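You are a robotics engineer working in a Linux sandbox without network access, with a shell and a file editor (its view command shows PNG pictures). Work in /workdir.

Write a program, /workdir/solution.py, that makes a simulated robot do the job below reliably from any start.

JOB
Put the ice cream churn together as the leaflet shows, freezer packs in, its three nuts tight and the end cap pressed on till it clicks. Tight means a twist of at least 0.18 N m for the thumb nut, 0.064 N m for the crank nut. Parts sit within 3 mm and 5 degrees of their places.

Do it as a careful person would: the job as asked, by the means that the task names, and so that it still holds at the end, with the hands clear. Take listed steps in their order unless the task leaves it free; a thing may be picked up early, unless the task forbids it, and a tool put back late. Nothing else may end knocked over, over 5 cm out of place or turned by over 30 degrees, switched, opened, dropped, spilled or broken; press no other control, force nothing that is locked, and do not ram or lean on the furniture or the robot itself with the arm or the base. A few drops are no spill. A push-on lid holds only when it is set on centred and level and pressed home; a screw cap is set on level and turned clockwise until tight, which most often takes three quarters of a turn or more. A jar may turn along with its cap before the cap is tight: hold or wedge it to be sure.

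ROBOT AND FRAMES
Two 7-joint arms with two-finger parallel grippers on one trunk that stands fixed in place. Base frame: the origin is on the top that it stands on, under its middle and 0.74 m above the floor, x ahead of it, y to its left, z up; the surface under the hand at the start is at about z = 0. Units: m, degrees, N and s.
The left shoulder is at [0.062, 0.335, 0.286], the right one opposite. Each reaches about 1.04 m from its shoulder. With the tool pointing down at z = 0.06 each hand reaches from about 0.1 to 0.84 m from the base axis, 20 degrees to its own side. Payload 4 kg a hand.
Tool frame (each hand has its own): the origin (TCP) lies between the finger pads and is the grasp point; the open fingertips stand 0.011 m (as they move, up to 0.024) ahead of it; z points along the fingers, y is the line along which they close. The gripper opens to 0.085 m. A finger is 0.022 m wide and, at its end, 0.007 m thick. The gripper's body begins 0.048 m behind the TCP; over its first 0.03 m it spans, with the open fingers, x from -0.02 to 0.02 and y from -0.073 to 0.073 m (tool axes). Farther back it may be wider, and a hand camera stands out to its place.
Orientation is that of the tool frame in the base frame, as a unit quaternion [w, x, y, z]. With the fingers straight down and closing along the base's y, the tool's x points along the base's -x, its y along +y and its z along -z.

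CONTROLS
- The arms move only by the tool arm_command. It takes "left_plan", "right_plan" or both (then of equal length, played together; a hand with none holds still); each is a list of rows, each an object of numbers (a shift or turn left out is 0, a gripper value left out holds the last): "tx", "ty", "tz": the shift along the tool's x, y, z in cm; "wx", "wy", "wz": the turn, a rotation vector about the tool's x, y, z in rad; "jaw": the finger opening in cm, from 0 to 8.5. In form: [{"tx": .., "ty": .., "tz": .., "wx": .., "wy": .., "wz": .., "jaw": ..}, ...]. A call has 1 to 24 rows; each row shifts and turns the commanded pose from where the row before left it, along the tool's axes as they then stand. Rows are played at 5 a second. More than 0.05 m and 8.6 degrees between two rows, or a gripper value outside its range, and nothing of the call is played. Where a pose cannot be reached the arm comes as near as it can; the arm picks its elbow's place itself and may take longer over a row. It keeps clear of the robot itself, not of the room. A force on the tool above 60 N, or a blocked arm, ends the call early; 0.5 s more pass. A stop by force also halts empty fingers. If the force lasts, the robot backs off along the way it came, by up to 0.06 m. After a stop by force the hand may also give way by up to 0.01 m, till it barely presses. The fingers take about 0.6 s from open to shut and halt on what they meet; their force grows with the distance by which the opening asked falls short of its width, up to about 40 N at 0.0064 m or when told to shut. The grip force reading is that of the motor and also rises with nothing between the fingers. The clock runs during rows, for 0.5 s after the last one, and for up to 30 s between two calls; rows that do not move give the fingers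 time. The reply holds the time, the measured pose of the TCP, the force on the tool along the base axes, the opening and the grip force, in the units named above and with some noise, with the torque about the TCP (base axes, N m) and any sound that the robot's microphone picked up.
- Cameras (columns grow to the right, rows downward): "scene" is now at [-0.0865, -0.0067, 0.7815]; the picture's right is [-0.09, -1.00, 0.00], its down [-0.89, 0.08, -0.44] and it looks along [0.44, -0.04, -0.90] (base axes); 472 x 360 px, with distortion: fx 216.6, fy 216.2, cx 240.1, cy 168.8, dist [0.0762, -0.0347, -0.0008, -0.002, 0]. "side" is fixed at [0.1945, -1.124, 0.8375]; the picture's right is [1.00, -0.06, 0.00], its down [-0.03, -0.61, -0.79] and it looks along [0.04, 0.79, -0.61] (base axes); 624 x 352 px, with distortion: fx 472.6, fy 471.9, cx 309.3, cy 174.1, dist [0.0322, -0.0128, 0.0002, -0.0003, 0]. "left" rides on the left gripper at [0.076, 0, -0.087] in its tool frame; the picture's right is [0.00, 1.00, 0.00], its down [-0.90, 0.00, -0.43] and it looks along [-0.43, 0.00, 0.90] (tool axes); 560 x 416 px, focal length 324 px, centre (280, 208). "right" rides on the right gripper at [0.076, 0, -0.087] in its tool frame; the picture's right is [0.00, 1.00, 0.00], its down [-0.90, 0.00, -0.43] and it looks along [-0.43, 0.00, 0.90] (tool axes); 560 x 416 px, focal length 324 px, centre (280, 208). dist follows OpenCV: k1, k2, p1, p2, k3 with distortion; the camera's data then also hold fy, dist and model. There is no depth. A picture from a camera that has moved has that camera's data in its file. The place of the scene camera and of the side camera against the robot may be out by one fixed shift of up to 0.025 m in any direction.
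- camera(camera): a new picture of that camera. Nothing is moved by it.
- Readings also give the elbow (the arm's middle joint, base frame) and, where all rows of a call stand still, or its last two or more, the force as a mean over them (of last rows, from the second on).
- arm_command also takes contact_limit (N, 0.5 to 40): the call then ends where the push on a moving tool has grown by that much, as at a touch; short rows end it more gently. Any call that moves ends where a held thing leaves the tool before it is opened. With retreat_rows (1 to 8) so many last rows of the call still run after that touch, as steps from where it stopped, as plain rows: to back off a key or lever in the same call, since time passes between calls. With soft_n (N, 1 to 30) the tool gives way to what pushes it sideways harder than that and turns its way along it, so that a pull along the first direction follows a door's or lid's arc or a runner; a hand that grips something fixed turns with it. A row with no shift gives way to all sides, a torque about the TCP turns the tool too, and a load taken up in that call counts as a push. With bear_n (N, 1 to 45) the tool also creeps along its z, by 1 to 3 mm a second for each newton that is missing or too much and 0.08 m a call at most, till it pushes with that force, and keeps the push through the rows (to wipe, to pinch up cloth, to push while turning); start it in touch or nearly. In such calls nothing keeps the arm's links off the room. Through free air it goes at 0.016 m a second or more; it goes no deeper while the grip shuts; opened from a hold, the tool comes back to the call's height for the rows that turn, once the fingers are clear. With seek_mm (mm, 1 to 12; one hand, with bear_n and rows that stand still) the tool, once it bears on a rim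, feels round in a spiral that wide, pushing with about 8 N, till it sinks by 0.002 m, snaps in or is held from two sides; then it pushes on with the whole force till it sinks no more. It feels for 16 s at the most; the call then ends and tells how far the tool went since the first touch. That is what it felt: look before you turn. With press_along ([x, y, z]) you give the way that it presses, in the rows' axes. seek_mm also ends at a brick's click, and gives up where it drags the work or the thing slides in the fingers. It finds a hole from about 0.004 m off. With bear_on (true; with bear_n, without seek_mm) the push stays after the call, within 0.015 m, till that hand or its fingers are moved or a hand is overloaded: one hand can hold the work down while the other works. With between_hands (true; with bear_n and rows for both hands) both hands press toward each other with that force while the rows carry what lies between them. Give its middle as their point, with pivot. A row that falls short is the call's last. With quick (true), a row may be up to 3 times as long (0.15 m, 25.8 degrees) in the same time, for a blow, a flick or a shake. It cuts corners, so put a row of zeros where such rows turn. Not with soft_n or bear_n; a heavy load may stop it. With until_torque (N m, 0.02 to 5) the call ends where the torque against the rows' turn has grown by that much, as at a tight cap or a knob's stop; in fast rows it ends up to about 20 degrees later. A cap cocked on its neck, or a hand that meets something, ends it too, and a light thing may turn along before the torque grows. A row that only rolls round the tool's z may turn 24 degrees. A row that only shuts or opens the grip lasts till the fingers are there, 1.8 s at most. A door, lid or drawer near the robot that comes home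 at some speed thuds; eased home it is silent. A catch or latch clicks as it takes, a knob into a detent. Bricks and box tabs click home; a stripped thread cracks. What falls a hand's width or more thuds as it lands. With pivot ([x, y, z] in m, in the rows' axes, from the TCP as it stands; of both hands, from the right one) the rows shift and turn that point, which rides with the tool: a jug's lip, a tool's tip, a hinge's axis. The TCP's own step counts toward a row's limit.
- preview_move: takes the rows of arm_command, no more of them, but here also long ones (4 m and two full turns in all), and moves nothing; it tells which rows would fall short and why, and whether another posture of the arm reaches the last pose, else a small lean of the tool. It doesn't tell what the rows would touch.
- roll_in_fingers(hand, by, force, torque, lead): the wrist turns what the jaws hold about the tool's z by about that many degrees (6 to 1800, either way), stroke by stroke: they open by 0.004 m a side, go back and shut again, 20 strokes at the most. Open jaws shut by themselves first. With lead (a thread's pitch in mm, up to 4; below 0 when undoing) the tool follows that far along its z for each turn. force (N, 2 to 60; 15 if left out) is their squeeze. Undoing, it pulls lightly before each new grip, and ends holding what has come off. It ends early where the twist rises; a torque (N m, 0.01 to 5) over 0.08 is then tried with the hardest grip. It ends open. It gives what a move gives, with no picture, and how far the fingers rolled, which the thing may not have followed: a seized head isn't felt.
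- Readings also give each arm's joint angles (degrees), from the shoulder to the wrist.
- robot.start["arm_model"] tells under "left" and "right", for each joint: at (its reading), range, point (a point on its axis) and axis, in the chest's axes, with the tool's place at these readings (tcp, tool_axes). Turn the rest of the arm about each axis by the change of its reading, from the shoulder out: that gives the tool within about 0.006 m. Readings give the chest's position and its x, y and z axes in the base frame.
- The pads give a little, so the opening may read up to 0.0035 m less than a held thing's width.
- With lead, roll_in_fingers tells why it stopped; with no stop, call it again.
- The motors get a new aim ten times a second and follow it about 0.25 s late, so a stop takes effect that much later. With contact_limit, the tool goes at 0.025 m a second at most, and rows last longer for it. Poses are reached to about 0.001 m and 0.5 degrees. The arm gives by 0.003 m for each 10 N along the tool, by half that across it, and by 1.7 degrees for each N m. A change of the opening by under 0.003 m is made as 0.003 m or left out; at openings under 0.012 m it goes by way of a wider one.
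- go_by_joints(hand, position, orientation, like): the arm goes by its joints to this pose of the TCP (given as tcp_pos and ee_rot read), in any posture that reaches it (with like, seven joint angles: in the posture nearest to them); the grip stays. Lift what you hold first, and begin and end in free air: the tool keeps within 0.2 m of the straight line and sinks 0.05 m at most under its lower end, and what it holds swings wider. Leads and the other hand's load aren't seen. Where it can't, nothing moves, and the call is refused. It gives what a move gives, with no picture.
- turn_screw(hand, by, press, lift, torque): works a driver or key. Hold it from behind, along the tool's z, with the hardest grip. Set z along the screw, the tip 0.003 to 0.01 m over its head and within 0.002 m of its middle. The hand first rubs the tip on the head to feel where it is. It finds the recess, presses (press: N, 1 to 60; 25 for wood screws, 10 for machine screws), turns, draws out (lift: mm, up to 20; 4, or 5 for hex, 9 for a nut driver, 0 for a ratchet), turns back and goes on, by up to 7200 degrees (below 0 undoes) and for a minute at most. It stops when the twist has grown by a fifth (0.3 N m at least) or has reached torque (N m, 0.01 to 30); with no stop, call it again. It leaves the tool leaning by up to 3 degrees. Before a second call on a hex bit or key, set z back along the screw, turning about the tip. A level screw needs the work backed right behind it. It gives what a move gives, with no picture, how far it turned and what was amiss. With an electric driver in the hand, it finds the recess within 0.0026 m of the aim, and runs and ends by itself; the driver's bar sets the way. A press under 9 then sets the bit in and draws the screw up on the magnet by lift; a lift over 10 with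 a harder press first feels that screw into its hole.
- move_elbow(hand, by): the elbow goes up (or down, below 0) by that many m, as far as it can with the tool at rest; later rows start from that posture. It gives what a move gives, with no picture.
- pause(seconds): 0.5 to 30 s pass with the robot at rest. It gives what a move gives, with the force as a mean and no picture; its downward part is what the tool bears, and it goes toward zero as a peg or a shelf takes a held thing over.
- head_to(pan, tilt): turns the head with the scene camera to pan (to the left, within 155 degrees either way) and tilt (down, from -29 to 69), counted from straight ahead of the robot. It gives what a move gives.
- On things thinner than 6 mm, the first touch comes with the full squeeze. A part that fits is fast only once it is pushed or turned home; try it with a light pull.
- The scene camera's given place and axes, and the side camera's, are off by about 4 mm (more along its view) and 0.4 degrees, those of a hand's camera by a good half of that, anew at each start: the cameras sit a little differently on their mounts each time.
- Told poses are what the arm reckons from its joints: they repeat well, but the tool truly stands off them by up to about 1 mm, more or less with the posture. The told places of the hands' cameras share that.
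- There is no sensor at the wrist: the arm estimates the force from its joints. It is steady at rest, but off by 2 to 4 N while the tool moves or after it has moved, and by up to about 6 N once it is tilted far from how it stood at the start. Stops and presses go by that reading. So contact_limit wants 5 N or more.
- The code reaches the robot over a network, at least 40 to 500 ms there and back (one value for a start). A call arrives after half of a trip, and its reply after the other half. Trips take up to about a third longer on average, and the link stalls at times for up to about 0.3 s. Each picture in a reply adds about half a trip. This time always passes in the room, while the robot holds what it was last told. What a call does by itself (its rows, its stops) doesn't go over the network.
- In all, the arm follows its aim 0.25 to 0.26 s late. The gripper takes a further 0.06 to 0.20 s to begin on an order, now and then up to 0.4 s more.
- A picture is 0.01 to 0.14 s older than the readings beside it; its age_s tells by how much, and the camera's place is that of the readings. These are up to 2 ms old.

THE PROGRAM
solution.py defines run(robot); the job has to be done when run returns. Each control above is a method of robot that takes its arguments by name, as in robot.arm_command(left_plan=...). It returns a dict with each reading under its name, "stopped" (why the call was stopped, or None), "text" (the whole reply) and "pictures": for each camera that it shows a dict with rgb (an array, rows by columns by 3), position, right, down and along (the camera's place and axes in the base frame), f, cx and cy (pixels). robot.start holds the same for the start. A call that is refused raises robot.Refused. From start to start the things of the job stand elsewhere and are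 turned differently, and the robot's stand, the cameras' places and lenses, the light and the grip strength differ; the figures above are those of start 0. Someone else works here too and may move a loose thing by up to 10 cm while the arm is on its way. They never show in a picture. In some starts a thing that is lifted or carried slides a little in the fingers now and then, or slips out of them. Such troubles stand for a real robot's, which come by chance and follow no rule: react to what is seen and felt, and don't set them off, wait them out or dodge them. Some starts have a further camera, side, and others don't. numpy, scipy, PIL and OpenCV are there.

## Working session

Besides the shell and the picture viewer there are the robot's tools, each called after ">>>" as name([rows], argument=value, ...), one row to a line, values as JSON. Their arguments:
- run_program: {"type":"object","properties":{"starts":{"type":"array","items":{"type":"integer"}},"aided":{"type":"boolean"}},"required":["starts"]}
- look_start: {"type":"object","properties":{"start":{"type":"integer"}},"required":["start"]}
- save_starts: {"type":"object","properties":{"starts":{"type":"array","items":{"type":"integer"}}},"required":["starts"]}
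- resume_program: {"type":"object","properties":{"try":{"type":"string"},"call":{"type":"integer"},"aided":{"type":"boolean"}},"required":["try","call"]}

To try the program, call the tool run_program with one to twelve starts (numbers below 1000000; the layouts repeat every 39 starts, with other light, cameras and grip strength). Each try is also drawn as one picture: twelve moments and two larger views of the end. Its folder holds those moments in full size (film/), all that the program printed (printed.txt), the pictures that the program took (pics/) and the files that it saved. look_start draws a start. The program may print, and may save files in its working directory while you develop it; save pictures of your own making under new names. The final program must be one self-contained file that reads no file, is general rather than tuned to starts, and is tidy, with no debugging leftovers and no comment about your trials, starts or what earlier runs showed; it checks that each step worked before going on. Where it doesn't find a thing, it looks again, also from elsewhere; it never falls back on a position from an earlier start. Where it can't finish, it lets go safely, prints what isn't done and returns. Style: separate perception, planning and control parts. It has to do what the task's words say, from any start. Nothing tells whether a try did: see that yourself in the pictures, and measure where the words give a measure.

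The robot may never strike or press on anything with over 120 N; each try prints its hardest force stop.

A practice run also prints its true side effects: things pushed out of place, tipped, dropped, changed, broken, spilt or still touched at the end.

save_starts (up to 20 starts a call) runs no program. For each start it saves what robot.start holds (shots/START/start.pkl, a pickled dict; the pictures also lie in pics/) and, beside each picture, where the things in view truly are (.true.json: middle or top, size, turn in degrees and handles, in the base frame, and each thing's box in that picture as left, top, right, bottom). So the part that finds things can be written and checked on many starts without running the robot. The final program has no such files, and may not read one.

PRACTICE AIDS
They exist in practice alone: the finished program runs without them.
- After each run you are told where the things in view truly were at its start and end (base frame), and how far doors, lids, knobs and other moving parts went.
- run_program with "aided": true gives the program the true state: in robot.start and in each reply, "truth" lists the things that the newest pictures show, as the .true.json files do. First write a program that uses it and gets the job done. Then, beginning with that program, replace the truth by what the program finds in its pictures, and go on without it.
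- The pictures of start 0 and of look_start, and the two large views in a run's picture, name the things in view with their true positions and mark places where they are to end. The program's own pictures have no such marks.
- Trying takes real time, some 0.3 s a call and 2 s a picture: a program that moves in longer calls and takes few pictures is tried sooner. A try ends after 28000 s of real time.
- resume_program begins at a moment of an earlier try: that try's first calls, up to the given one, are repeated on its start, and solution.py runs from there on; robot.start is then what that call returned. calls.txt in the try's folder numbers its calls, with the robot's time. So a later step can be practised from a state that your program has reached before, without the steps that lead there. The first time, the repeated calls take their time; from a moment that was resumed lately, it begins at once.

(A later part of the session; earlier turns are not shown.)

```bash
cd /workdir; cat src/00_head.py src/75_worker.py src/80_job.py
```

```text
"""Assemble the ice cream churn of the leaflet with two arms and their hand cameras.

The file has five parts: geometry and shapes, perception (pictures to poses), planning (poses
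to grasps, views and paths), control (moves of the arms) and the job itself.
Lengths are in metres and angles in degrees, except in part drawings, which are in millimetres.
"""
import itertools
from contextlib import contextmanager, nullcontext
from dataclasses import dataclass, replace
from functools import lru_cache, partial

import cv2
import numpy as np
from scipy.spatial import ConvexHull, cKDTree
from scipy.spatial.transform import Rotation

MM = 0.001
UP = np.array([0.0, 0.0, 1.0])


# ======================================================================================
# Control: looking, travelling, gripping and putting down
# ======================================================================================

# Where a hand's camera stands for a survey: x, y toward the arm's own side, and the pitch.
STATIONS = ((0.23, 0.10, 15), (0.42, 0.10, 20), (0.44, 0.33, 20), (0.28, 0.30, 5),
            (0.37, 0.53, 18), (0.17, 0.55, 8))
FURTHER_STATIONS = ((0.15, 0.02, 12), (0.33, -0.02, 15), (0.50, 0.22, 15), (0.33, 0.20, 5),
                    (0.47, 0.48, 15), (0.27, 0.46, 0), (0.28, 0.68, 15), (0.08, 0.60, 5))


class Worker:
    """Both arms at the table, with what they know of it."""

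    def __init__(self, robot):
        self.arms = [Arm(robot, side) for side in ("left", "right")]
        self.scene = Scene()
        self.planner = Planner(self.scene, self.arms)
        self.other = self.planner.other

    def look(self, arm):
        view = arm.look()
        view.tint = arm.camera.tint
        view.robot = [*MAST, *arm.hulls()[:2], *self.other(arm).hulls(),
                      *hulls_of(*gripper_bodies(view)[0])]
        if arm.load:
            view.robot += hulls_of(arm.load.thing.kind.shape, view.tool @ arm.load.in_hand)
        return view

    def cross(self, arm, target, least, most=Router.TOP):
        """Rise and swing over a target; returns False if that has to be planned anew."""
        route = self.planner.route(arm, target, least, most)
        if route is None:
            raise Trouble(f"the {arm.side} arm has no free way")
        start, stops = route
        rise = (arm.kinematics.forward(start)[2] - arm.kinematics.forward(arm.joints)[2])[2, 3]
        if rise > 0.002:
            arm.glide(top := raised(arm.pose, rise))
            if gap(arm.pose, top) > 0.01:
                return self.cross(arm, target, 0, 0)
        try:
            for planned, joints in zip([start, *stops], stops):
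                if abs(arm.joints - planned).max() > 25:
                    return False
                arm.swing_to(joints)
        except Refusal:
            return False
        return True

    def travel(self, arm, target):
        """Bring the tool to a pose in free air, over whatever is in the way."""
        if not any(self.cross(arm, target, least) for least in (0, 0.03, 0, 0)):
            raise Trouble(f"the {arm.side} arm finds no way")
        if gap(target, arm.pose) > 0.003:
            arm.glide(target)
        if gap(target, arm.pose) > 0.01:
            raise Trouble(f"the {arm.side} arm fell short")

    def park(self, arm):
        if gap(arm.pose, arm.parking) > 0.03:
            self.travel(arm, arm.parking)

    def view_from(self, arm, x, y, pitch, height=0.46):
        """A picture with the hand's camera over a point, or None if it cannot get there."""
        axes = pointing(bearing(np.array([x, y]) - arm.kinematics.shoulder[:2]), pitch)
        target = shift(*([x, y, height] - apply(axes, arm.camera.mount[:3, 3]))) @ axes
        if self.planner.route(arm, target) is None:
            return None
        self.travel(arm, target)
        if arm.opening < 0.08 and not arm.load:
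            arm.set_jaw(0.085)
        return self.look(arm)

    def survey(self, stations):
        """Pictures of the whole table from above, taken by one hand after the other."""
        views = []
        for arm in self.arms:
            self.park(self.other(arm))
            own = [view for x, y, pitch in stations[::arm.sign]
                   if (view := self.view_from(arm, x, y * arm.sign, pitch))]
            if arm.camera.tint is None:
                arm.camera.tint = table_tint(own)
            for view in own:
                view.tint = arm.camera.tint
            views += own
        return views

    def overlook(self, arm, point):
        """Pictures of the surroundings of a point, from above and from several sides."""
        views = []
        for angle in range(0, 360, 90):
            x, y, _ = point + 0.09 * heading_vector(angle)
            if view := self.view_from(arm, x, y, 18, 0.42):
                views.append(view)
        return views

    def take_stock(self):
        """Find the table and all things on it."""
        views = self.survey(STATIONS)
        self.scene.outline_table(views)
        self.scene.stock(views)
        if any(len(self.scene.all_of(kind)) < kind.count for kind in SEARCH_ORDER):
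            self.scene.stock(views + self.survey(FURTHER_STATIONS))

    def search(self, kind, arm=None, near=None):
        """Look for a missing thing: round a point if one is given, and then everywhere."""
        if arm and (views := self.overlook(arm, near)):
            thing = self.scene.find(kind, views, near, 0.25)
            if thing and thing.score >= Scene.SURE:
                self.scene.things.append(thing)
                return thing
        views = []
        for stations, least in ((STATIONS, 0.6), (FURTHER_STATIONS, Scene.LIKELY)):
            views += self.survey(stations)
            thing = self.scene.find(kind, views)
            if thing and thing.score >= least:
                self.scene.things.append(thing)
                return thing
        raise Trouble(f"the {kind.name} is nowhere to be seen")

    def side_view(self, arm, thing):
        """A picture of a thing from another direction than the hand now sees it."""
        space = self.planner.space(arm, posture=self.other(arm).joints)
        start = arm.pose
        for angle, axis in itertools.product((25, -25, 15, -15), "xy"):
            pivot = make_pose(start[:3, :3], thing.middle)
            pose = pivot @ turn(axis, angle) @ inverse(pivot) @ raised(start, 0.03)
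            path = [arm.kinematics.solve(blend(start, pose, share)) for share in (0.3, 0.6, 1)]
            if all(joints is not None for joints in path) and space.passable(
                    arm.kinematics, path, arm.opening, None, 0.012):
                arm.glide(pose)
                view = self.look(arm)
                arm.glide(start)
                return [view]
        return []

    def inspect(self, arm, thing):
        """Measure a thing from close by; one that is not there counts as lost."""
        views, before = [self.look(arm)], thing.pose
        seen = self.scene.update(thing, views)
        plain = tilt_of(thing.pose) < 1 and self.scene.is_level(
            thing.middle, np.hypot(*thing.kind.shape.high[:2]) + 0.004)
        if not seen or not (plain or gap(before, thing.pose) < 1.5 * MM):
            views += self.side_view(arm, thing)
            thing.pose = before if tilt_of(before) > 10 else thing.pose
            seen = self.scene.update(thing, views)
        if not seen:
            self.scene.things.remove(thing)
            self.scene.ghosts.append(thing)
            arm.lost = thing
            raise Trouble(f"the {thing.kind.name} is not where it was")

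    def approach(self, things, seat):
        """Bring a hand over one of some things and check it from there; returns the transfer."""
        steady = 0
        for attempt in range(6):
            transfer = self.planner.transfer(things, seat)
            if transfer is None:
                raise Trouble(f"the {seat.kind.name} cannot be gripped where it lies")
            pick, arm, things = transfer.pick, transfer.pick.arm, [transfer.thing]
            step = step_of(inverse(arm.pose) @ pick.standoff)
            if attempt and np.linalg.norm(step[:3]) < 0.02 and np.linalg.norm(step[3:]) < 0.6:
                return transfer
            self.park(self.other(arm))
            if abs(arm.opening - pick.opening) > 0.02:
                arm.set_jaw(pick.opening)
            with self.on_trial(arm, pick.tool):
                self.travel(arm, pick.standoff)
            if steady == 2:
                return transfer
            before = transfer.thing.middle
            self.inspect(arm, transfer.thing)
            steady = (steady + 1) * (np.linalg.norm(transfer.thing.middle - before) < 3 * MM)
        raise Trouble(f"the {seat.kind.name} is hard to make out")

    @contextmanager
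    def on_trial(self, arm, tool):
        """A pose of the tool that leads to trouble is avoided afterwards."""
        try:
            yield
        except Trouble:
            if not arm.lost:
                self.planner.avoid(arm, tool)
            raise

    def close_on(self, pick):
        """Move in from the standoff and shut the fingers; backs out if the part is not met."""
        arm = pick.arm
        arm.glide(pick.standoff, jaw=pick.opening)
        if not arm.feel(pick.tool @ shift(z=-0.015)):
            arm.feel(pick.tool, 0.003)
        if gap(arm.pose, pick.tool) < 2.5 * MM:
            arm.set_jaw(0)
            if abs(arm.opening / MM + 0.4 - pick.hold.width) < 2.5:
                return
            arm.set_jaw(pick.opening)
        arm.glide(pick.standoff)
        raise Trouble(f"the {arm.side} hand missed its grip")

    def grip(self, thing, pick):
        arm = pick.arm
        with self.on_trial(arm, pick.tool):
            self.close_on(pick)
        in_hand = inverse(arm.pose) @ pick.part
        off_centre = apply(in_hand, np.array(pick.hold.point) * MM)[1]
        arm.load = Load(thing, pick.hold, shift(y=-off_centre) @ in_hand)
        self.scene.things.remove(thing)

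    def check_load(self, arm, view):
        """Measure how a part sits in the hand; one that has swung far needs a new plan."""
        load = arm.load
        near = [thing.body for thing in self.scene.things if gap(thing.pose, view.tool) < 0.3]
        believed = view.tool @ load.in_hand
        fit = fit_in_hand(load.thing.kind, load.hold, believed, view, near)
        load.in_hand = inverse(view.tool) @ fit.pose
        if tilt_of(inverse(believed) @ fit.pose) > 20:
            raise Trouble(f"the {load.thing.kind.name} sits askew in the hand")
        return fit

    def let_go(self, arm, pose):
        """Open the fingers on a part that is then at a pose."""
        load, arm.load = arm.load, None
        load.thing.pose = pose
        self.scene.things.append(load.thing)
        arm.set_jaw((load.hold.width + 7) * MM)

    def put_down(self, arm, goal):
        """Set the part in a hand down on the table."""
        with self.on_trial(arm, goal @ inverse(arm.load.in_hand)):
            self.travel(arm, raised(goal, 0.04) @ inverse(arm.load.in_hand))
        self.check_load(arm, self.look(arm))
        tool = goal @ inverse(arm.load.in_hand)
        if not arm.feel(raised(tool, 0.008)):
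            arm.feel(raised(tool, -4 * MM), 0.002)
        if arm.pose[2, 3] - tool[2, 3] > 5 * MM:
            self.planner.avoid(arm, tool)
            raise Trouble("something is in the way on the table")
        shape = arm.load.thing.kind.shape
        top = apply(goal, shape.corners)[:, 2].max()
        self.let_go(arm, self.scene.settle(shape, goal))
        rise = self.planner.headroom(arm, top + 0.045 - arm.pose[2, 3])
        arm.glide(raised(arm.pose, max(rise, 0.05)))

    def push(self, transfer):
        """Slide a thing along the table with shut fingers; returns it as it is found afterwards."""
        thing, pick, arm = transfer.thing, transfer.pick, transfer.pick.arm
        arm.glide(pick.standoff, jaw=0)
        if arm.feel(pick.tool, 0.003) or arm.feel(transfer.goal @ inverse(pick.in_hand), 0.003):
            self.planner.avoid(arm, pick.tool)
        arm.glide(blend(arm.pose, pick.tool, 0.3))
        arm.feel(arm.pose @ shift(z=-STANDOFF))
        self.scene.things.remove(thing)
        return self.search(thing.kind, arm, transfer.goal[:3, 3])

    def fetch(self, things, seat):
        """Take one of some things so that it can go to a seat; returns the arm and the goal."""
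        for _ in range(5):
            transfer = self.approach(things, seat)
            if transfer.pick.hold is None:
                things = [self.push(transfer)]
                continue
            self.grip(transfer.thing, transfer.pick)
            if transfer.goals.final:
                return transfer.pick.arm, transfer.goal
            self.put_down(transfer.pick.arm, transfer.goal)
            things = [transfer.thing]
        raise Trouble(f"the {seat.kind.name} could not be stood up")

    def recover(self):
        """After trouble: put down what is held, and look for what was lost."""
        for arm in self.arms:
            if arm.load:
                goal = self.planner.spot_for_load(arm)
                if goal is None:
                    raise Trouble(f"there is no room for the {arm.load.thing.kind.name}")
                self.put_down(arm, goal)
            if arm.lost:
                lost, arm.lost = arm.lost, None
                arm.feel(raised(arm.pose, self.planner.headroom(arm, 0.08)))
                self.search(lost.kind, arm, lost.middle * [1, 1, 0])


# ======================================================================================
# The job
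# ======================================================================================

# The leaflet's steps in their order.
SEATS = (Seat(CAN, TUB, shift(z=FLOOR), 9, 140),
         Seat(SHAFT, CAN, shift(z=5), 13, 135),
         *(Seat(PADDLE, SHAFT, shift(z=z), 180 - z, 205 - z, SQUARE, drop=93 - z, aside=35)
           for z in (18, 46, 74)),
         Seat(LID, CAN, shift(z=112), 67, 95, aside=55),
         *(Seat(PACK, TUB, sleeve @ shift(z=FLOOR), 23, 160, ACROSS) for sleeve in SLEEVES),
         Seat(BRIDGE, TUB, shift(z=149.5), 47, 80, ALONG),
         *(Seat(THUMB_NUT, TUB, stud @ shift(z=157.3), 10.7, 50, twist=0.22) for stud in STUDS),
         Seat(BUSHING, BRIDGE, shift(z=-0.3), 48, 75, aside=20),
         Seat(CRANK, SHAFT, HUB, 30, 60, SQUARE, aside=20),
         Seat(GRIP, CRANK, CRANK_PIN @ shift(z=7.7), 56, 80, aside=20),
         Seat(CRANK_NUT, CRANK, shift(z=17.5), 12.5, 63, twist=0.09),
         Seat(CAP, CRANK, CRANK_PIN @ shift(z=54), 10, 45))

# How far the things that carry others can stand off their places: slide, lift, lean and spin.
PLAY = {TUB: (3 * MM, 0.01 * MM, 0.01, 2), CAN: (1.5 * MM, 0.01 * MM, 0.01, 0.01),
        SHAFT: (1.5 * MM, 0.01 * MM, 0.01, 5), BRIDGE: (1.5 * MM, 0.01 * MM, 0.01, 2),
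        CRANK: (1.2 * MM, 0.3 * MM, 1, 5)}


class Job(Worker):
    """The assembly of the churn."""
< truncated lines 330-349 >
...in costs if costs[yaw] <= min(costs.values()) + 3)
        if seat.kind is CRANK_NUT:
            holds = [self.planner.steadying(arm, seat.parent.pose) for arm in self.arms]
            best = cheapest(holds)
            seat.arms = tuple(arm for arm, hold in zip(self.arms, holds)
                              if hold and hold.cost < best.cost + 4)
        seat.arms = self.planner.finishers(seat)
        if not seat.arms:
            raise Trouble(f"the place of the {seat.kind.name} is out of reach")
        return seat

    def move_with(self, thing, pose):
        """Give a part of the churn a new pose; all that rides on it moves along."""
        motion = pose @ np.linalg.inv(thing.pose)
        riders = [part for part, seat in zip(self.churn[1:], SEATS)
                  if thing.kind is TUB or seat.carrier is thing.kind is CRANK]
        for part in [thing, *riders]:
            part.pose = motion @ part.pose

    def foreground(self, arm, view):
        """What may hide the churn in a view of a hand: its load and the other hand."""
        other = self.other(arm)
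        bodies = [(gripper_shape(round(2 * other.opening / MM)), other.pose)]
        if arm.load:
            bodies.append((arm.load.thing.kind.shape, view.tool @ arm.load.in_hand))
        return bodies

    def refit(self, arm, view, thing, spread, pose=None):
        """Fit a part of the churn to a view of a hand, starting from its own or a given pose."""
        blockers = [part.body for part in self.churn if part is not thing]
        return fit_shape(thing.kind.shape, thing.pose if pose is None else pose, [view], spread,
                         blockers + self.foreground(arm, view))

    def track(self, arm, view, thing):
        """Measure a part of the churn; returns whether it was seen. The crank may have swung."""
        spread = freedom(*PLAY[thing.kind])
        fit = self.refit(arm, view, thing, spread)
        if thing.kind is CRANK and fit.support < 0.55:
            fit = clearest(self.refit(arm, view, thing, spread, thing.pose @ turn("z", yaw))
                           for yaw in range(0, 360, 10))
        seen = fit.support > 0.55 and fit.count > 25
        if seen:
            self.move_with(thing, fit.pose)
        return seen

    def track_whole(self, arm, view):
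        """Measure the churn as one body that may have been dragged; returns whether it was seen."""
        tub, whole = self.churn[0], Group([thing.body for thing in self.churn])
        fit = clearest(fit_shape(whole, shift(x, y) @ tub.pose, [view], 2 * freedom(*PLAY[TUB]),
                                 self.foreground(arm, view))
                       for x, y in itertools.product(np.linspace(-0.024, 0.024, 5), repeat=2))
        seen = fit.support > 0.45 and fit.count > 50
        if seen:
            self.move_with(tub, fit.pose)
        return seen

    def track_churn(self, arm, view):
        """Measure the tub and the parts that carry others; returns those that were seen."""
        tub, *carriers = [thing for thing in self.churn if thing.kind in PLAY]
        seen = [tub] * (self.track(arm, view, tub) or self.track_whole(arm, view))
        return seen + [thing for thing in carriers if self.track(arm, view, thing)]

    def find_tub_again(self, arm):
        """The tub has been moved: look for it from above."""
        tub = self.churn[0]
        views = self.overlook(arm, tub.pose[:3, 3])
        known, self.scene.things = self.scene.things, [
            thing for thing in self.scene.things if thing not in self.churn]
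        found = self.scene.find(TUB, views, tub.middle, 0.25)
        self.scene.things = known
        if found and found.score > Scene.SURE:
            flip = 180 * (found.pose[:3, 0] @ tub.pose[:3, 0] < 0)
            self.move_with(tub, found.pose @ turn("z", flip))

    def hover(self, arm, seat, goal):
        """Bring the part in a hand over its seat, and measure both from there."""
        tool = raised(seat.nearest(goal), seat.goals.rise) @ inverse(arm.load.in_hand)
        spot = shift(*-seat.aside * MM * unit(tool[:3, 0] * [1, 1, 0])) @ tool
        if arm.kinematics.solve(spot) is None or self.planner.route(arm, spot) is None:
            spot = tool
        with self.on_trial(arm, raised(tool, -seat.goals.rise)):
            self.travel(arm, spot)
        view = self.look(arm)
        self.check_load(arm, view)
        return bool({self.churn[0], seat.parent} & set(self.track_churn(arm, view)))

    @staticmethod
    def over_seat(arm, seat, height):
        """The pose of the tool that holds its part at a height over the place of release."""
        return raised(seat.nearest(arm.part), height) @ inverse(arm.load.in_hand)

    @staticmethod
    def shortfall(arm, seat):
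        return arm.part[2, 3] - seat.nearest(arm.part)[2, 3]

    def lower(self, arm, seat):
        """Lower the part in a hand till it touches; returns whether it got to where it should."""
        entry = (seat.entry - seat.drop) * MM
        stages = [(entry + 0.012, 0.005), (entry + 0.003, 0.003),
                  (min(entry, 0.012) - 0.004, 0.004), (0 if seat.drop else -0.007, 0.002)]
        touched = any(arm.feel(self.over_seat(arm, seat, height), pace) for height, pace in stages
                      if height < self.shortfall(arm, seat))
        if seat.twist:
            return touched and self.shortfall(arm, seat) < 10 * MM
        return arm.heard_click or self.shortfall(arm, seat) < 2.5 * MM

    def insert(self, arm, seat, goal):
        """Bring the part in a hand into its seat; one that catches is measured anew and felt in."""
        for seek in (0, 0, 2) if seat.twist else (0, 3, 6):
            if not self.hover(arm, seat, goal):
                self.find_tub_again(arm)
                continue
            goal = seat.nearest(arm.part)
            arm.glide(self.over_seat(arm, seat, seat.goals.rise))
            if self.lower(arm, seat):
                return
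            short = self.shortfall(arm, seat)
            if seat.kind is CRANK and short < 0.014:
                arm.rock(9)
            elif seek and short > 0:
                arm.press(9, seek_mm=seek)
            if self.shortfall(arm, seat) < short - 0.5 * MM and self.lower(arm, seat):
                return
            arm.feel(raised(arm.pose, seat.goals.rise - self.shortfall(arm, seat)))
        raise Trouble(f"the {seat.kind.name} does not go into its place")

    def measure(self, arm, seat, thing, lift):
        """Fit a part that has been let go at its seat, or within about lift of its height."""
        view = self.look(arm)
        self.track_churn(arm, view)
        spread = freedom(1.5 * MM, lift, 2, 2 if thing.kind.turns else 0.01)
        fit = self.refit(arm, view, thing, spread, seat.place(thing.pose))
        absent = seat.fastened and colour_share(thing.kind, fit.pose, view) < 0.15
        return replace(fit, support=0) if absent or seat.height(fit.pose) < -5 * MM else fit

    def has_dropped_in(self, arm, seat):
        """Whether a part that has just slipped out of a hand has fallen into its seat."""
        thing = arm.lost
        if np.linalg.norm((thing.pose - seat.pose)[:2, 3]) > 0.008:
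            return False
        arm.feel(raised(arm.pose, max(0.05 - seat.height(thing.pose), 0.02)))
        arm.set_jaw(0.05)
        fit = self.measure(arm, seat, thing, 4 * MM)
        if fit.support < 0.58 or seat.height(fit.pose) > (9.5 if seat.fastened else 3.5) * MM:
            return False
        thing.pose, arm.lost = fit.pose, None
        self.scene.things.append(thing)
        return True

    @staticmethod
    def plumb(arm, point):
        """The hand's pose made upright and brought to a point."""
        return make_pose((levelled(arm.pose @ OVER) @ OVER)[:3, :3], point)

    def recentre(self, arm, seat, nut, height):
        """Set the open fingers round a nut again, which may have dragged the tub along."""
        hold = nut.kind.holds[0]
        if arm.opening < hold.width * MM:
            self.scene.things.remove(nut)
            arm.lost = nut
            if not self.has_dropped_in(arm, seat):
                raise Trouble(f"the {nut.kind.name} has fallen off")
        elif not self.track_whole(arm, self.look(arm)):
            return
        nut.pose = raised(seat.pose, height)
        tool = self.plumb(arm, nut.pose[:3, 3] + grasp_pose(hold, 0, 0)[2, 3] * UP)
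        if arm.pose[2, 3] > tool[2, 3] + 0.015:
            arm.glide(raised(tool, 0.025), jaw=(hold.width + 12) * MM)
        arm.feel(tool)

    def screw(self, arm, seat, nut):
        """Turn a nut down its thread till it is tight; one that jams is backed off."""
        start, turned, jams = seat.height(nut.pose), 0, 0
        for _ in range(12):
            rolled, tight = arm.roll(540, seat.twist)
            turned += rolled
            down = turned / 360 * THREAD > 0.8 * THREAD_LENGTH
            jams = (jams + 1) * (tight and not down)
            if jams == 2:
                turned, jams = max(turned + arm.roll(-400, 2 * seat.twist)[0], 0), 0
            self.recentre(arm, seat, nut, max(start - turned / 360 * THREAD, 0) * (not down))
            if tight and down:
                arm.roll(60, 1.35 * seat.twist)
                return
        raise Failure(f"the {nut.kind.name} does not get tight")

    @contextmanager
    def crank_held(self, arm):
        """The crank would turn along with its nut, so the other hand forks its grip."""
        for attempt in range(3):
            hold = self.planner.steadying(arm, self.built(CRANK).pose)
            if hold is None:
                raise Trouble("the crank cannot be held")
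            try:
                with self.on_trial(hold.arm, hold.tool):
                    hold.arm.set_jaw(hold.opening)
                    self.travel(hold.arm, hold.standoff)
                    self.close_on(hold)
                break
            except Trouble:
                if attempt == 2:
                    raise
        hold.arm.set_jaw(hold.arm.opening + 3.2 * MM)
        try:
            yield
        finally:
            hold.arm.set_jaw(hold.opening)
            hold.arm.glide(hold.standoff)

    def start_thread(self, arm):
        """Make the nut in a hand take hold before the fingers first open."""
        before = arm.pose
        arm.twist_on()
        self.let_go(arm, arm.part)
        arm.glide(raised(before, arm.pose[2, 3] - before[2, 3]))

    def tighten(self, arm, seat, nut):
        """Make a nut tight that has been set on its thread."""
        if arm.load:
            self.check_load(arm, self.look(arm))
            if max(tilt_of(arm.part), 180 - tilt_of(arm.pose)) > 6:
                arm.feel(raised(arm.pose, 0.04))
                raise Trouble(f"the {nut.kind.name} sits askew")
        with self.crank_held(arm) if seat.kind is CRANK_NUT else nullcontext():
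            if arm.load:
                self.start_thread(arm)
            else:
                self.recentre(arm, seat, nut, seat.height(nut.pose))
            try:
                self.screw(arm, seat, nut)
            except Trouble as trouble:
                raise trouble if arm.lost else Failure(trouble)

    def snap_on(self, arm, seat, cap):
        """Press the cap onto its pin till it clicks: in the fingers first, then with their tips."""
        if arm.load:
            if not arm.heard_click:
                arm.press(20)
            self.let_go(arm, seat.pose)
        for force in (30, 45, 45):
            if arm.heard_click:
                return
            self.scene.things.remove(cap)
            arm.lost = cap
            if not self.has_dropped_in(arm, seat):
                raise Trouble("the end cap has fallen off")
            top = cap.pose[:3, 3] + (cap.kind.shape.high[2] + fingertip(0)) * UP
            arm.glide(self.plumb(arm, top + 0.02 * UP), jaw=0)
            arm.feel(self.plumb(arm, top - 0.008 * UP), 0.002)
            arm.press(force)
            arm.glide(raised(arm.pose, 0.02))
        if not arm.heard_click:
            raise Failure("the end cap does not click")

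    def install(self, seat):
        """Fetch a part, fit it, fasten it, draw the hand back and look at the result."""
        if not self.loose(seat.kind):
            self.search(seat.kind)
        arm, goal = self.fetch(self.loose(seat.kind), seat)
        thing, arm.heard_click = arm.load.thing, False
        try:
            self.insert(arm, seat, goal)
        except Trouble:
            if not (arm.lost and self.has_dropped_in(arm, seat)):
                raise
        if seat.twist:
            self.tighten(arm, seat, thing)
        elif seat.kind is CAP:
            self.snap_on(arm, seat, thing)
        elif arm.load:
            if seat.kind is LID:
                arm.press(20)
            self.let_go(arm, seat.place(arm.part))
        self.churn.append(thing)
        arm.glide(raised(arm.pose, 0.05))
        self.confirm(arm, seat, thing)

    def confirm(self, arm, seat, thing):
        """A part that is seen to stand off its seat counts as loose again."""
        fit = self.measure(arm, seat, thing, 3 * MM)
        seen = fit.support > 0.65 and fit.count > 60
        if seen and not seat.fastened and seat.height(fit.pose) > 4 * MM:
            thing.pose = fit.pose
            self.churn.remove(thing)
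            raise Trouble(f"the {thing.kind.name} is not down in its place")

    def persist(self, action, attempts):
        """Try an action, and after trouble put things in order and try again."""
        for attempt in range(attempts):
            try:
                self.recover()
                return action()
            except Trouble:
                if attempt == attempts - 1:
                    raise

    def begin(self):
        self.take_stock()
        if not self.scene.all_of(TUB):
            raise Trouble("the tub is nowhere to be seen")
        self.churn = self.scene.all_of(TUB)

    def install_next(self, count):
        """Fit the next part, unless the churn already has count parts."""
        if len(self.churn) < count:
            self.install(self.prepared(SEATS[len(self.churn) - 1]))

    def assemble(self):
        if not self.churn:
            self.persist(self.begin, 2)
        while len(self.churn) <= len(SEATS):
            self.persist(partial(self.install_next, len(self.churn) + 1), 8)

    def withdraw(self):
        """Put down what is held and take both hands away."""
        for arm in self.arms:
            arm.lost = None
        for arm in self.arms:
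            self.persist(lambda: self.park(arm), 3)


def run(robot):
    job = Job(robot)
    try:
        job.assemble()
    except Exception as trouble:
        undone = [seat.kind.name for seat in SEATS[max(len(job.churn) - 1, 0):]]
        print(f"Stopped, because {trouble}. Not fitted: {', '.join(undone)}.")
    try:
        job.withdraw()
    except Trouble as trouble:
        print(f"The hands are not clear, because {trouble}.")
```

```bash
cd /workdir; cat src/60_grasp.py
```

```text
# ======================================================================================
# Planning: where to grip a part and how to bring it to its place
# ======================================================================================

PITCHES = tuple(side * pitch for pitch in (0, 10, 20, 30, 38, 45, 52, 60, 75, 90, 105, 120, 128,
                                           135, 142, 150, 165, 180) for side in (1, -1))[1:-1]
STANDOFF = 0.07


@lru_cache(maxsize=None)
def grasp_pose(hold, azimuth, pitch):
    """The tool in a part's frame, set so that the pads' lowest corner is at the hold's depth.

    With a pitch beyond 90 degrees the hand comes from the part's lower end.
    """
    side, point = 1 if pitch >= 0 else -1, np.array(hold.point) * MM
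    if abs(pitch) > 90:
        over = nudge(np.r_[0, 0, 0, np.pi * heading_vector(azimuth)])
        return shift(*point) @ over @ shift(*-point) @ grasp_pose(hold, azimuth, pitch - 180 * side)
    corner = shift(-side * 11 * MM, 0, fingertip(hold.width * MM))
    aside = -side * (11 - abs(pitch) * 19 / 90) * heading_vector(azimuth + 90)
    point = point + (aside - hold.depth * UP) * MM
    return shift(*point) @ pointing(azimuth + 90, pitch) @ inverse(corner)


def squared(thing):
    """A thing's pose, with the y of a round one made level."""
    if thing.kind.turns or tilt_of(thing.pose) < 1:
        return thing.pose
    return thing.pose @ turn("z", bearing(thing.pose[2, :2]))


def crowding(room):
    return (max(0.012 - room, 0) / 0.004) ** 2


def cheapest(options):
    return min(filter(None, options), key=lambda option: option.cost, default=None)


@dataclass
class Pick:
    """A way for an arm to grip a part that lies at a pose or, without a hold, to push it."""

    arm: object
    hold: Hold
    pitch: float
    part: np.ndarray
    tool: np.ndarray
    opening: float = 0.0
    cost: float = 0.0

    @property
    def in_hand(self):
        return inverse(self.tool) @ self.part

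    @property
    def final(self):
        return self.hold.slant is not None and abs(self.pitch) <= self.hold.slant

    @property
    def bite(self):
        """How far the pads reach past the point of the hold: downward, and along the fingers."""
        corners = np.array([(x * 11 * MM, 0, fingertip(self.hold.width * MM)) for x in (1, -1)])
        beyond = apply(self.tool, corners) - apply(self.part, np.array(self.hold.point) * MM)
        return np.array([-beyond[:, 2].min(), beyond[0] @ self.tool[:3, 2]])

    @property
    def standoff(self):
        return self.tool @ shift(z=-STANDOFF)


@dataclass
class Goals:
    """Poses to which a part may be brought from rise above; final if they are in the churn.

    The hand has to be free to roll by each of the rolls there. Where the fingers would meet the
    table first, the part may be let fall by up to fall.
    """

    poses: list
    rise: float = 0.05
    final: bool = False
    rolls: tuple = (0,)
    fall: float = 0.0


@dataclass
class Transfer:
    """A pick of a thing and the pose, one of some goals, to which it brings the thing."""

    thing: Thing
    pick: Pick
    goals: Goals
    goal: np.ndarray
    cost: float


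@dataclass
class Seat:
    """The place of a part on the one that carries it; heights are in mm above that place.

    The part meets the first thing at entry, is clear of the churn at clear and is let go at drop.
    yaws are the turns about z that fit, aside is how far the hand stands back to see the seat
    and twist is the torque to which a nut is tightened.
    """

    kind: Kind
    carrier: Kind
    offset: np.ndarray
    entry: float
    clear: float
    yaws: tuple = tuple(range(0, 360, 15))
    drop: float = 0.0
    aside: float = 0.0
    twist: float = 0.0
    parent: Thing = None
    arms: tuple = ()

    @property
    def pose(self):
        return self.parent.pose @ metres(self.offset)

    @property
    def fastened(self):
        return bool(self.twist) or self.kind is CAP

    @property
    def goals(self):
        return Goals([self.pose @ shift(z=self.drop * MM) @ turn("z", yaw) for yaw in self.yaws],
                     (self.clear - self.drop) * MM, True,
                     (0, 45, -45, 90, -90) if self.twist else (0,))

    def nearest(self, pose):
        """The place of release that takes the least turn from a pose of the part."""
        goals = self.goals.poses
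        if self.kind.turns:
            return max(goals, key=lambda goal: goal[:3, 0] @ pose[:3, 0])
        upright = swing(pose[:3, 2], goals[0][:3, 2]) @ pose
        return make_pose(upright[:3, :3], goals[0][:3, 3])

    def place(self, pose):
        """Where a part comes to rest that is let go in about a pose."""
        return self.nearest(pose) @ shift(z=-self.drop * MM)

    def height(self, pose):
        return pose[2, 3] - self.pose[2, 3]


class Planner:
    """Chooses arms, grasps and routes in a scene."""

    GOOD = 12

    def __init__(self, scene, arms):
        self.scene, self.arms, self.failures = scene, arms, []

    def other(self, arm):
        return self.arms[arm is self.arms[0]]

    def avoid(self, arm, tool):
        """Make a pose that did not work dearer for an arm."""
        self.failures.append((arm, tool))

    def space(self, arm, focus=None, without=(), posture=None, extra=()):
        """What surrounds an arm, with the other one parked or in a given posture."""
        other = self.other(arm)
        hulls = other.hulls(other.parking_joints if posture is None else posture)
        fixtures = [*MAST, scattered(MAST[1]), arm.hulls()[0], *hulls[:3], *extra,
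                    *(scattered(hull, 40) for hull in hulls[3:])]
        things = [thing for thing in self.scene.things if thing not in without]
        return Space(self.scene, things, fixtures, other.kinematics.shoulder, focus)

    def route(self, arm, target, least=0.0, most=Router.TOP):
        """A way for an arm that rises by least at both ends, and by most at its start."""
        space = self.space(arm, posture=self.other(arm).joints)
        router = Router(space, arm.kinematics, arm.opening, arm.burden)
        return router.route(arm.joints, target, least, most)

    def headroom(self, arm, height):
        """How far an arm can go straight up toward a height over where it is."""
        router = Router(self.space(arm), arm.kinematics, arm.opening, None)
        column = router.rises(arm.joints)
        return min(column[-1][0] - column[0][0], height)

    def reach_cost(self, arm, space, poses):
        """The cost of an arm's postures along straight moves through poses, or None."""
        postures = [arm.kinematics.solve(pose) for pose in poses]
        if any(joints is None for joints in postures) or np.ptp(postures, axis=0).max() > 60:
            return None
        room = min(space.arm_room(arm.kinematics, joints) for joints in postures)
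        if room < 0.008:
            return None
        travel = abs(postures[0] - arm.joints) @ [2, 1, 0, 1, 1, 1, 0.5] / 500
        failures = sum(who is arm and gap(tool, poses[0]) < 0.015
                       and np.trace(tool[:3, :3].T @ poses[0][:3, :3]) > 2.92
                       for who, tool in self.failures)
        strain = max(map(arm.kinematics.strain, postures))
        return 2 * strain + crowding(room / 3) + travel + 7 * failures if failures < 3 else None

    def picks(self, thing, arms, final):
        """The ways to grip a thing, cheapest first; with final, only those fit for assembly."""
        part, picks = squared(thing), []
        own = apply(part, thing.kind.shape.fine)
        for arm in arms:
            space = self.space(arm, apply(part, np.array(thing.kind.holds[0].point) * MM), [thing])
            for hold in thing.kind.holds:
                lever = part[:2, :3] @ (np.array(hold.point) * MM - thing.kind.shape.centre)
                sag = (thing.kind is PACK) * np.linalg.norm(lever) / 0.008
                is_round = not (thing.kind.turns or any(hold.point[:2]))
                for azimuth, pitch in itertools.product(hold.azimuths, PITCHES):
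                    spin = (azimuth - 90) * is_round
                    spun = part @ turn("z", spin)
                    tool = spun @ grasp_pose(hold, azimuth - spin, pitch)
                    pick = Pick(arm, hold, pitch, spun, tool)
                    if (pick.final or not final) and self._make_room(pick, space, own):
                        pick.cost += sag
                        picks.append(pick)
        return sorted(picks, key=lambda pick: pick.cost)

    def _make_room(self, pick, space, own):
        """Raise a pick clear of the floor and choose its opening; False if it cannot be made."""
        hold, slope = pick.hold, 180 - tilt_of(pick.tool)
        if slope > 62 or abs(pick.tool[2, 1]) > 0.45:
            return False
        cost = self.reach_cost(pick.arm, space, [pick.tool, pick.standoff, raised(pick.tool, 0.06)])
        if cost is None:
            return False
        shut, wide = (hand_solid(round(hold.width + extra)) for extra in (0, 14))
        lift = max(1.2 * MM - min(space.floor_room(hand, pick.tool) for hand in (shut, wide)), 0)
        pick.tool = raised(pick.tool, lift)
        if (pick.bite < [2 * MM, 0.5 * MM]).any():
            return False
        way = [pick.tool @ shift(z=-back) for back in (0, 0.02, 0.045, STANDOFF)]
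        options = []
        for extra in (14, 8):
            opening = (hold.width + extra) * MM
            room = min(space.hand_room(pose, opening) for pose in [*way, raised(pick.tool, 0.04)])
            options.append((crowding(room) + (extra < 10), room, opening))
            if room > 0.008:
                break
        crowd, room, pick.opening = min(options)
        lean = min(abs(pick.pitch), 90) / 12 + (slope / 40) ** 2
        pick.cost = cost + crowd + min(lift / (2.5 * MM), 3) + lean
        return room > 1.5 * MM and hand_solid(round(hold.width + 8)).distance(pick.tool, own) > 0

    def best_goal(self, arm, space, in_hand, width, goals):
        """The cheapest of the goals for a held part, as (cost, pose), or None."""
        options = []
        for index, goal in enumerate(goals.poses):
            tool = goal @ inverse(in_hand)
            if tilt_of(tool) > 115:
                cost = self.reach_cost(arm, space, [tool, raised(tool, goals.rise)])
                if cost is not None:
                    roll = abs(arm.kinematics.solve(tool)[6]) + max(goals.rolls)
                    options.append((cost + max(roll - 160, 0) / 10, index, tool))
        best, opening = None, width + 7 * MM
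        for cost, index, tool in sorted(options):
            if best and cost > best[0]:
                break
            fall = max(0.5 * MM - space.floor_room(hand_solid(round(width / MM)), tool), 0)
            if fall > goals.fall:
                continue
            tool = raised(tool, fall)
            low = min(space.hand_room(tool @ turn("z", roll), opening) for roll in goals.rolls)
            high = min(space.hand_room(raised(tool, up), opening) for up in (0.008, 0.025, 0.05))
            cost += crowding(high) / 2 + fall / MM
            if min(low, high) > 1.2 * MM and (not best or cost < best[0]):
                best = cost, raised(goals.poses[index], fall)
        return best

    def _best_transfer(self, thing, picks, goals):
        focus = apply(goals.poses[0], np.array(thing.kind.holds[0].point) * MM)
        spaces = {arm: self.space(arm, focus, [thing]) for arm in self.arms}
        best = None
        for pick in picks:
            if best and pick.cost > best.cost - 1:
                break
            found = self.best_goal(pick.arm, spaces[pick.arm], pick.in_hand, pick.hold.width * MM,
                                   goals)
            if found and (not best or pick.cost + found[0] < best.cost):
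                best = Transfer(thing, pick, goals, found[1], pick.cost + found[0])
        return best

    def finishers(self, seat):
        """The arms that could fit a part into its seat."""
        hold = seat.kind.holds[0]
        focus = apply(seat.pose, np.array(hold.point) * MM)
        grasps = [inverse(grasp_pose(hold, hold.azimuths[0], pitch))
                  for pitch in PITCHES if abs(pitch) <= hold.slant]
        spaces = {arm: self.space(arm, focus) for arm in seat.arms or self.arms}
        return tuple(arm for arm, space in spaces.items() if any(
            self.best_goal(arm, space, grasp, hold.width * MM, seat.goals) for grasp in grasps))

    def direct(self, thing, seat):
        """The best transfer of a thing straight to its seat, or None."""
        return self._best_transfer(thing, self.picks(thing, seat.arms, True), seat.goals)

    def free_spots(self, thing, givers, takers):
        """Level places with room for a thing, in easy reach of a giving and of a taking arm."""
        scene, radius = self.scene, thing.kind.shape.radius
        points = self.space(self.arms[0], without=[thing]).points
        tree = cKDTree(points[points[:, 2] < 0.2, :2])
        spots = []
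        for x, y in itertools.product(np.arange(0.13, 0.56, 0.02), np.arange(-0.7, 0.71, 0.02)):
            spot = np.array([x, y, 0])
            room = tree.query(spot[:2])[0] - radius
            if room > 0.025 and scene.on_table(spot, radius + 0.05) and scene.is_level(
                    spot, radius + 0.015):
                strain = sum(min(max(abs(np.hypot(*(spot - arm.kinematics.shoulder)[:2]) - 0.46)
                                     - 0.16, 0) for arm in arms) for arms in (givers, takers))
                cost = 40 * max(0.09 - room, 0) + 2 * np.linalg.norm(spot - thing.middle)
                cost += not scene.on_table(spot, 0.14)
                spots.append((cost + 30 * strain, spot + scene.floor(spot) * UP))
        kept = []
        for _, spot in sorted(spots, key=lambda spot: spot[0]):
            if all(np.linalg.norm(spot - other) > 0.06 for other in kept):
                kept.append(spot)
        return kept[:14]

    @staticmethod
    def goals_at(kind, spot, rest, yaws=range(0, 360, 20), fall=6 * MM):
        """The poses of a part that rests on a spot; a symmetric one may lie either side up."""
        rests = [rest] + [rest @ turn("z", 180)] * bool(kind.turns != 1 and tilt_of(rest) > 1)
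        poses = [centred(kind.shape, turn("z", yaw) @ rest, spot) for rest in rests for yaw in yaws]
        return Goals([set_on(kind.shape, pose, spot[2]) for pose in poses], fall=fall)

    def _afterwards(self, transfer, plan, seat):
        """What a plan gives for a thing once it has been transferred."""
        thing = transfer.thing
        before, thing.pose = thing.pose, self.scene.settle(thing.kind.shape, transfer.goal)
        onward = plan(thing, seat)
        thing.pose = before
        return onward

    def stand_up(self, thing, seat):
        """A transfer to a spot on the table from which a thing can go to its seat, or None."""
        picks = [pick for pick in self.picks(thing, self.arms, False) if abs(pick.pitch) < 65]
        if not picks or thing.kind is SHAFT:
            return None
        options = []
        for spot in self.free_spots(thing, {pick.arm for pick in picks}, seat.arms):
            transfer = self._best_transfer(thing, picks, self.goals_at(thing.kind, spot, np.eye(4)))
            if transfer and (onward := self._afterwards(transfer, self.direct, seat)):
                transfer.cost += onward.cost
                options.append(transfer)
                if len(options) > 2 or transfer.cost < picks[0].cost + 7:
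                    break
        return cheapest(options)

    def lay_down(self, thing, seat):
        """A transfer that lays a thing where it can be taken up better, or None."""
        picks = self.picks(thing, self.arms, False)
        if not picks:
            return None
        rest, axis = ON_END, thing.pose[:3, 2]
        if abs(axis[2]) < 0.98:
            rest = swing(axis, unit(axis * [1, 1, 0])) @ make_pose(squared(thing)[:3, :3], 0)
        plan = self.direct if thing.kind is SHAFT else self.stand_up
        for spot in self.free_spots(thing, {pick.arm for pick in picks}, self.arms)[:5]:
            options = [self._best_transfer(thing, picks, self.goals_at(
                thing.kind, spot, rest, (yaw, yaw + 20, yaw + 40))) for yaw in range(0, 360, 60)]
            for transfer in sorted(filter(None, options), key=lambda option: option.cost):
                if self._afterwards(transfer, plan, seat):
                    return transfer
        return None

    def slides(self, thing):
        """Shifts along the table that are open to a thing, toward most room and broadside first."""
        solid, body = part_solid(thing.kind), apply(thing.pose, thing.kind.shape.coarse)
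        points = self.space(self.arms[0], thing.middle, [thing]).points
        tree, column = cKDTree(points), thing.middle + np.outer((0.02, 0.06, 0.11), UP)

        def overlap(slide):
            return max(-solid.distance(shift(*slide) @ thing.pose, points),
                       (self.scene.floor(body + slide) - body[:, 2]).max(), 0)

        options, allowed = [], overlap(np.zeros(3)) + 1.5 * MM
        for way in map(heading_vector, range(0, 360, 15)):
            free = itertools.takewhile(
                lambda slide: overlap(slide) < allowed and self.scene.on_table(
                    thing.middle + slide, 0.03), np.outer(np.arange(5, 61, 5) * MM, way))
            for slide in list(free)[3::4]:
                room = np.minimum(tree.query(column + slide)[0], 0.09).sum()
                options.append((np.ptp(body @ way) / 2 - room, slide))
        return [slide for _, slide in sorted(options, key=lambda option: option[0])]

    def pusher(self, arm, thing, slide):
        """The cheapest way for an arm to set its shut fingers behind a thing that is to slide."""
        space, shut, way = self.space(arm, thing.middle, [thing]), hand_solid(0), unit(slide)
        own, picks = apply(thing.pose, thing.kind.shape.coarse), []
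        centre = apply(thing.pose, thing.kind.shape.centre)
        for heading, pitch in itertools.product(range(0, 360, 30), (0, 20, -20, 40, -40)):
            tool = shift(*centre) @ pointing(bearing(way) + heading, pitch) @ shift(z=-fingertip(0))
            while shut.distance(tool, own) < 5 * MM:
                tool = shift(*-2 * MM * way) @ tool
            path = [shift(*share * slide) @ tool for share in np.linspace(0, 1, 5)]
            lift = max(2 * MM - min(space.floor_room(shut, pose) for pose in path), 0)
            path = [raised(pose, lift) @ shift(z=-back)
                    for back in (0, 0.03, STANDOFF) for pose in path]
            cost = self.reach_cost(arm, space, path[::2])
            room = cost is not None and min(space.hand_room(pose, 0) for pose in path)
            if room > 2 * MM and centre[2] + lift < own[:, 2].max() - 2 * MM:
                cost += crowding(room) + abs(pitch) / 12 - tool[:3, 0] @ way
                picks.append(Pick(arm, None, pitch, thing.pose, path[0], cost=cost))
        return cheapest(picks)

    def push(self, thing):
        """A transfer that pushes a thing out of a tight spot or off its edge, or None."""
        for slide in self.slides(thing)[:24]:
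            if pick := cheapest(self.pusher(arm, thing, slide) for arm in self.arms):
                goal = shift(*slide) @ thing.pose
                return Transfer(thing, pick, Goals([goal]), goal, pick.cost)
        return None

    def _choose(self, things, seat):
        direct = cheapest(self.direct(thing, seat) for thing in things)
        if direct and direct.cost < self.GOOD:
            return direct
        return (cheapest([direct, *(self.stand_up(thing, seat) for thing in things)])
                or cheapest(self.lay_down(thing, seat) for thing in things))

    def _has_routes(self, transfer):
        """Whether the arm can get to all ends of a transfer; one that is shut in is avoided."""
        pick, arm = transfer.pick, transfer.pick.arm
        empty = Router(self.space(arm), arm.kinematics, pick.opening, None)
        laden = Router(self.space(arm, without=[transfer.thing]), arm.kinematics,
                       pick.hold.width * MM, (transfer.thing.kind, pick.in_hand))
        goal = transfer.goal @ inverse(pick.in_hand)
        for router, tool, start in ((empty, pick.tool, pick.standoff),
                                    (laden, pick.tool, pick.tool),
                                    (laden, goal, raised(goal, transfer.goals.rise))):
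            joints = arm.kinematics.solve(start)
            if joints is None or not router.climb(router.rises(joints), 0.002):
                self.avoid(arm, tool)
                return False
        return True

    def transfer(self, things, seat):
        """The next move for one of some things: to the seat or else to a better spot; or None."""
        for _ in range(8):
            transfer = self._choose(things, seat)
            if transfer is None:
                break
            if self._has_routes(transfer):
                return transfer
        return cheapest(map(self.push, things))

    def spot_for_load(self, arm):
        """A pose on the table in which an arm can leave what it holds, or None."""
        load = arm.load
        thing = Thing(load.thing.kind, arm.part)
        rests = [np.eye(4)] * (thing.kind is not SHAFT) + [ON_SIDE, ON_END, ON_SIDE.T, ON_END.T]
        spots = self.free_spots(thing, [arm], [arm])[:6]
        for fall, rest, spot in itertools.product((2 * MM, 7 * MM, 20 * MM), rests, spots):
            goals = self.goals_at(thing.kind, spot, rest, fall=fall)
            if found := self.best_goal(arm, self.space(arm, spot), load.in_hand,
                                       load.hold.width * MM, goals):
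                return found[1]
        return None

    def steadying(self, turner, crank):
        """How the other arm can hold the grip of a crank at a pose while one arm turns its nut."""
        holder, hold = self.other(turner), GRIP.holds[0]
        heading = bearing(crank[:3, 3] - turner.kinematics.shoulder)
        turning = shift(*crank[:3, 3] + 0.035 * UP) @ pointing(heading)
        strain = self.reach_cost(turner, self.space(turner), [turning, raised(turning, 0.08)])
        if strain is None:
            return None
        posture = turner.kinematics.solve(turning)
        hand = thinned(np.concatenate([scattered(hull, 60) for hull in hand_hulls(0.04)]), 0.015)
        swept = np.concatenate([apply(turning @ turn("z", roll), hand)
                                for roll in range(0, 360, 12)])
        grip = crank @ metres(CRANK_PIN @ shift(z=8))
        space = self.space(holder, grip[:3, 3], self.scene.all_of(CRANK, GRIP), posture,
                           [thinned(np.r_[swept, swept + 0.03 * UP], 0.008)])
        picks = []
        for offset, slope, side in itertools.product(range(-45, 46, 15), (55, 65, 75, 85), (1, -1)):
            tool = grip @ grasp_pose(hold, offset + 90 * side, slope * side)
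            pick = Pick(holder, hold, slope * side, grip, tool, (hold.width + 14) * MM)
            way = [tool, pick.standoff, raised(pick.standoff, 0.06)]
            cost = self.reach_cost(holder, space, way)
            room = cost is not None and min(space.hand_room(pose, pick.opening) for pose in way[:2])
            if room > 0.008:
                pick.cost = strain + cost + crowding(room / 2) + (offset / 30) ** 2
                picks.append(pick)
        return cheapest(picks)

    def crank_costs(self, hub, yaws):
        """For turns of a crank about its hub, the cost of holding it while its nut is tightened."""
        holds = [cheapest(self.steadying(arm, hub @ turn("z", yaw)) for arm in self.arms)
                 for yaw in yaws]
        return {yaw: hold.cost if hold else np.inf for yaw, hold in zip(yaws, holds)}
```

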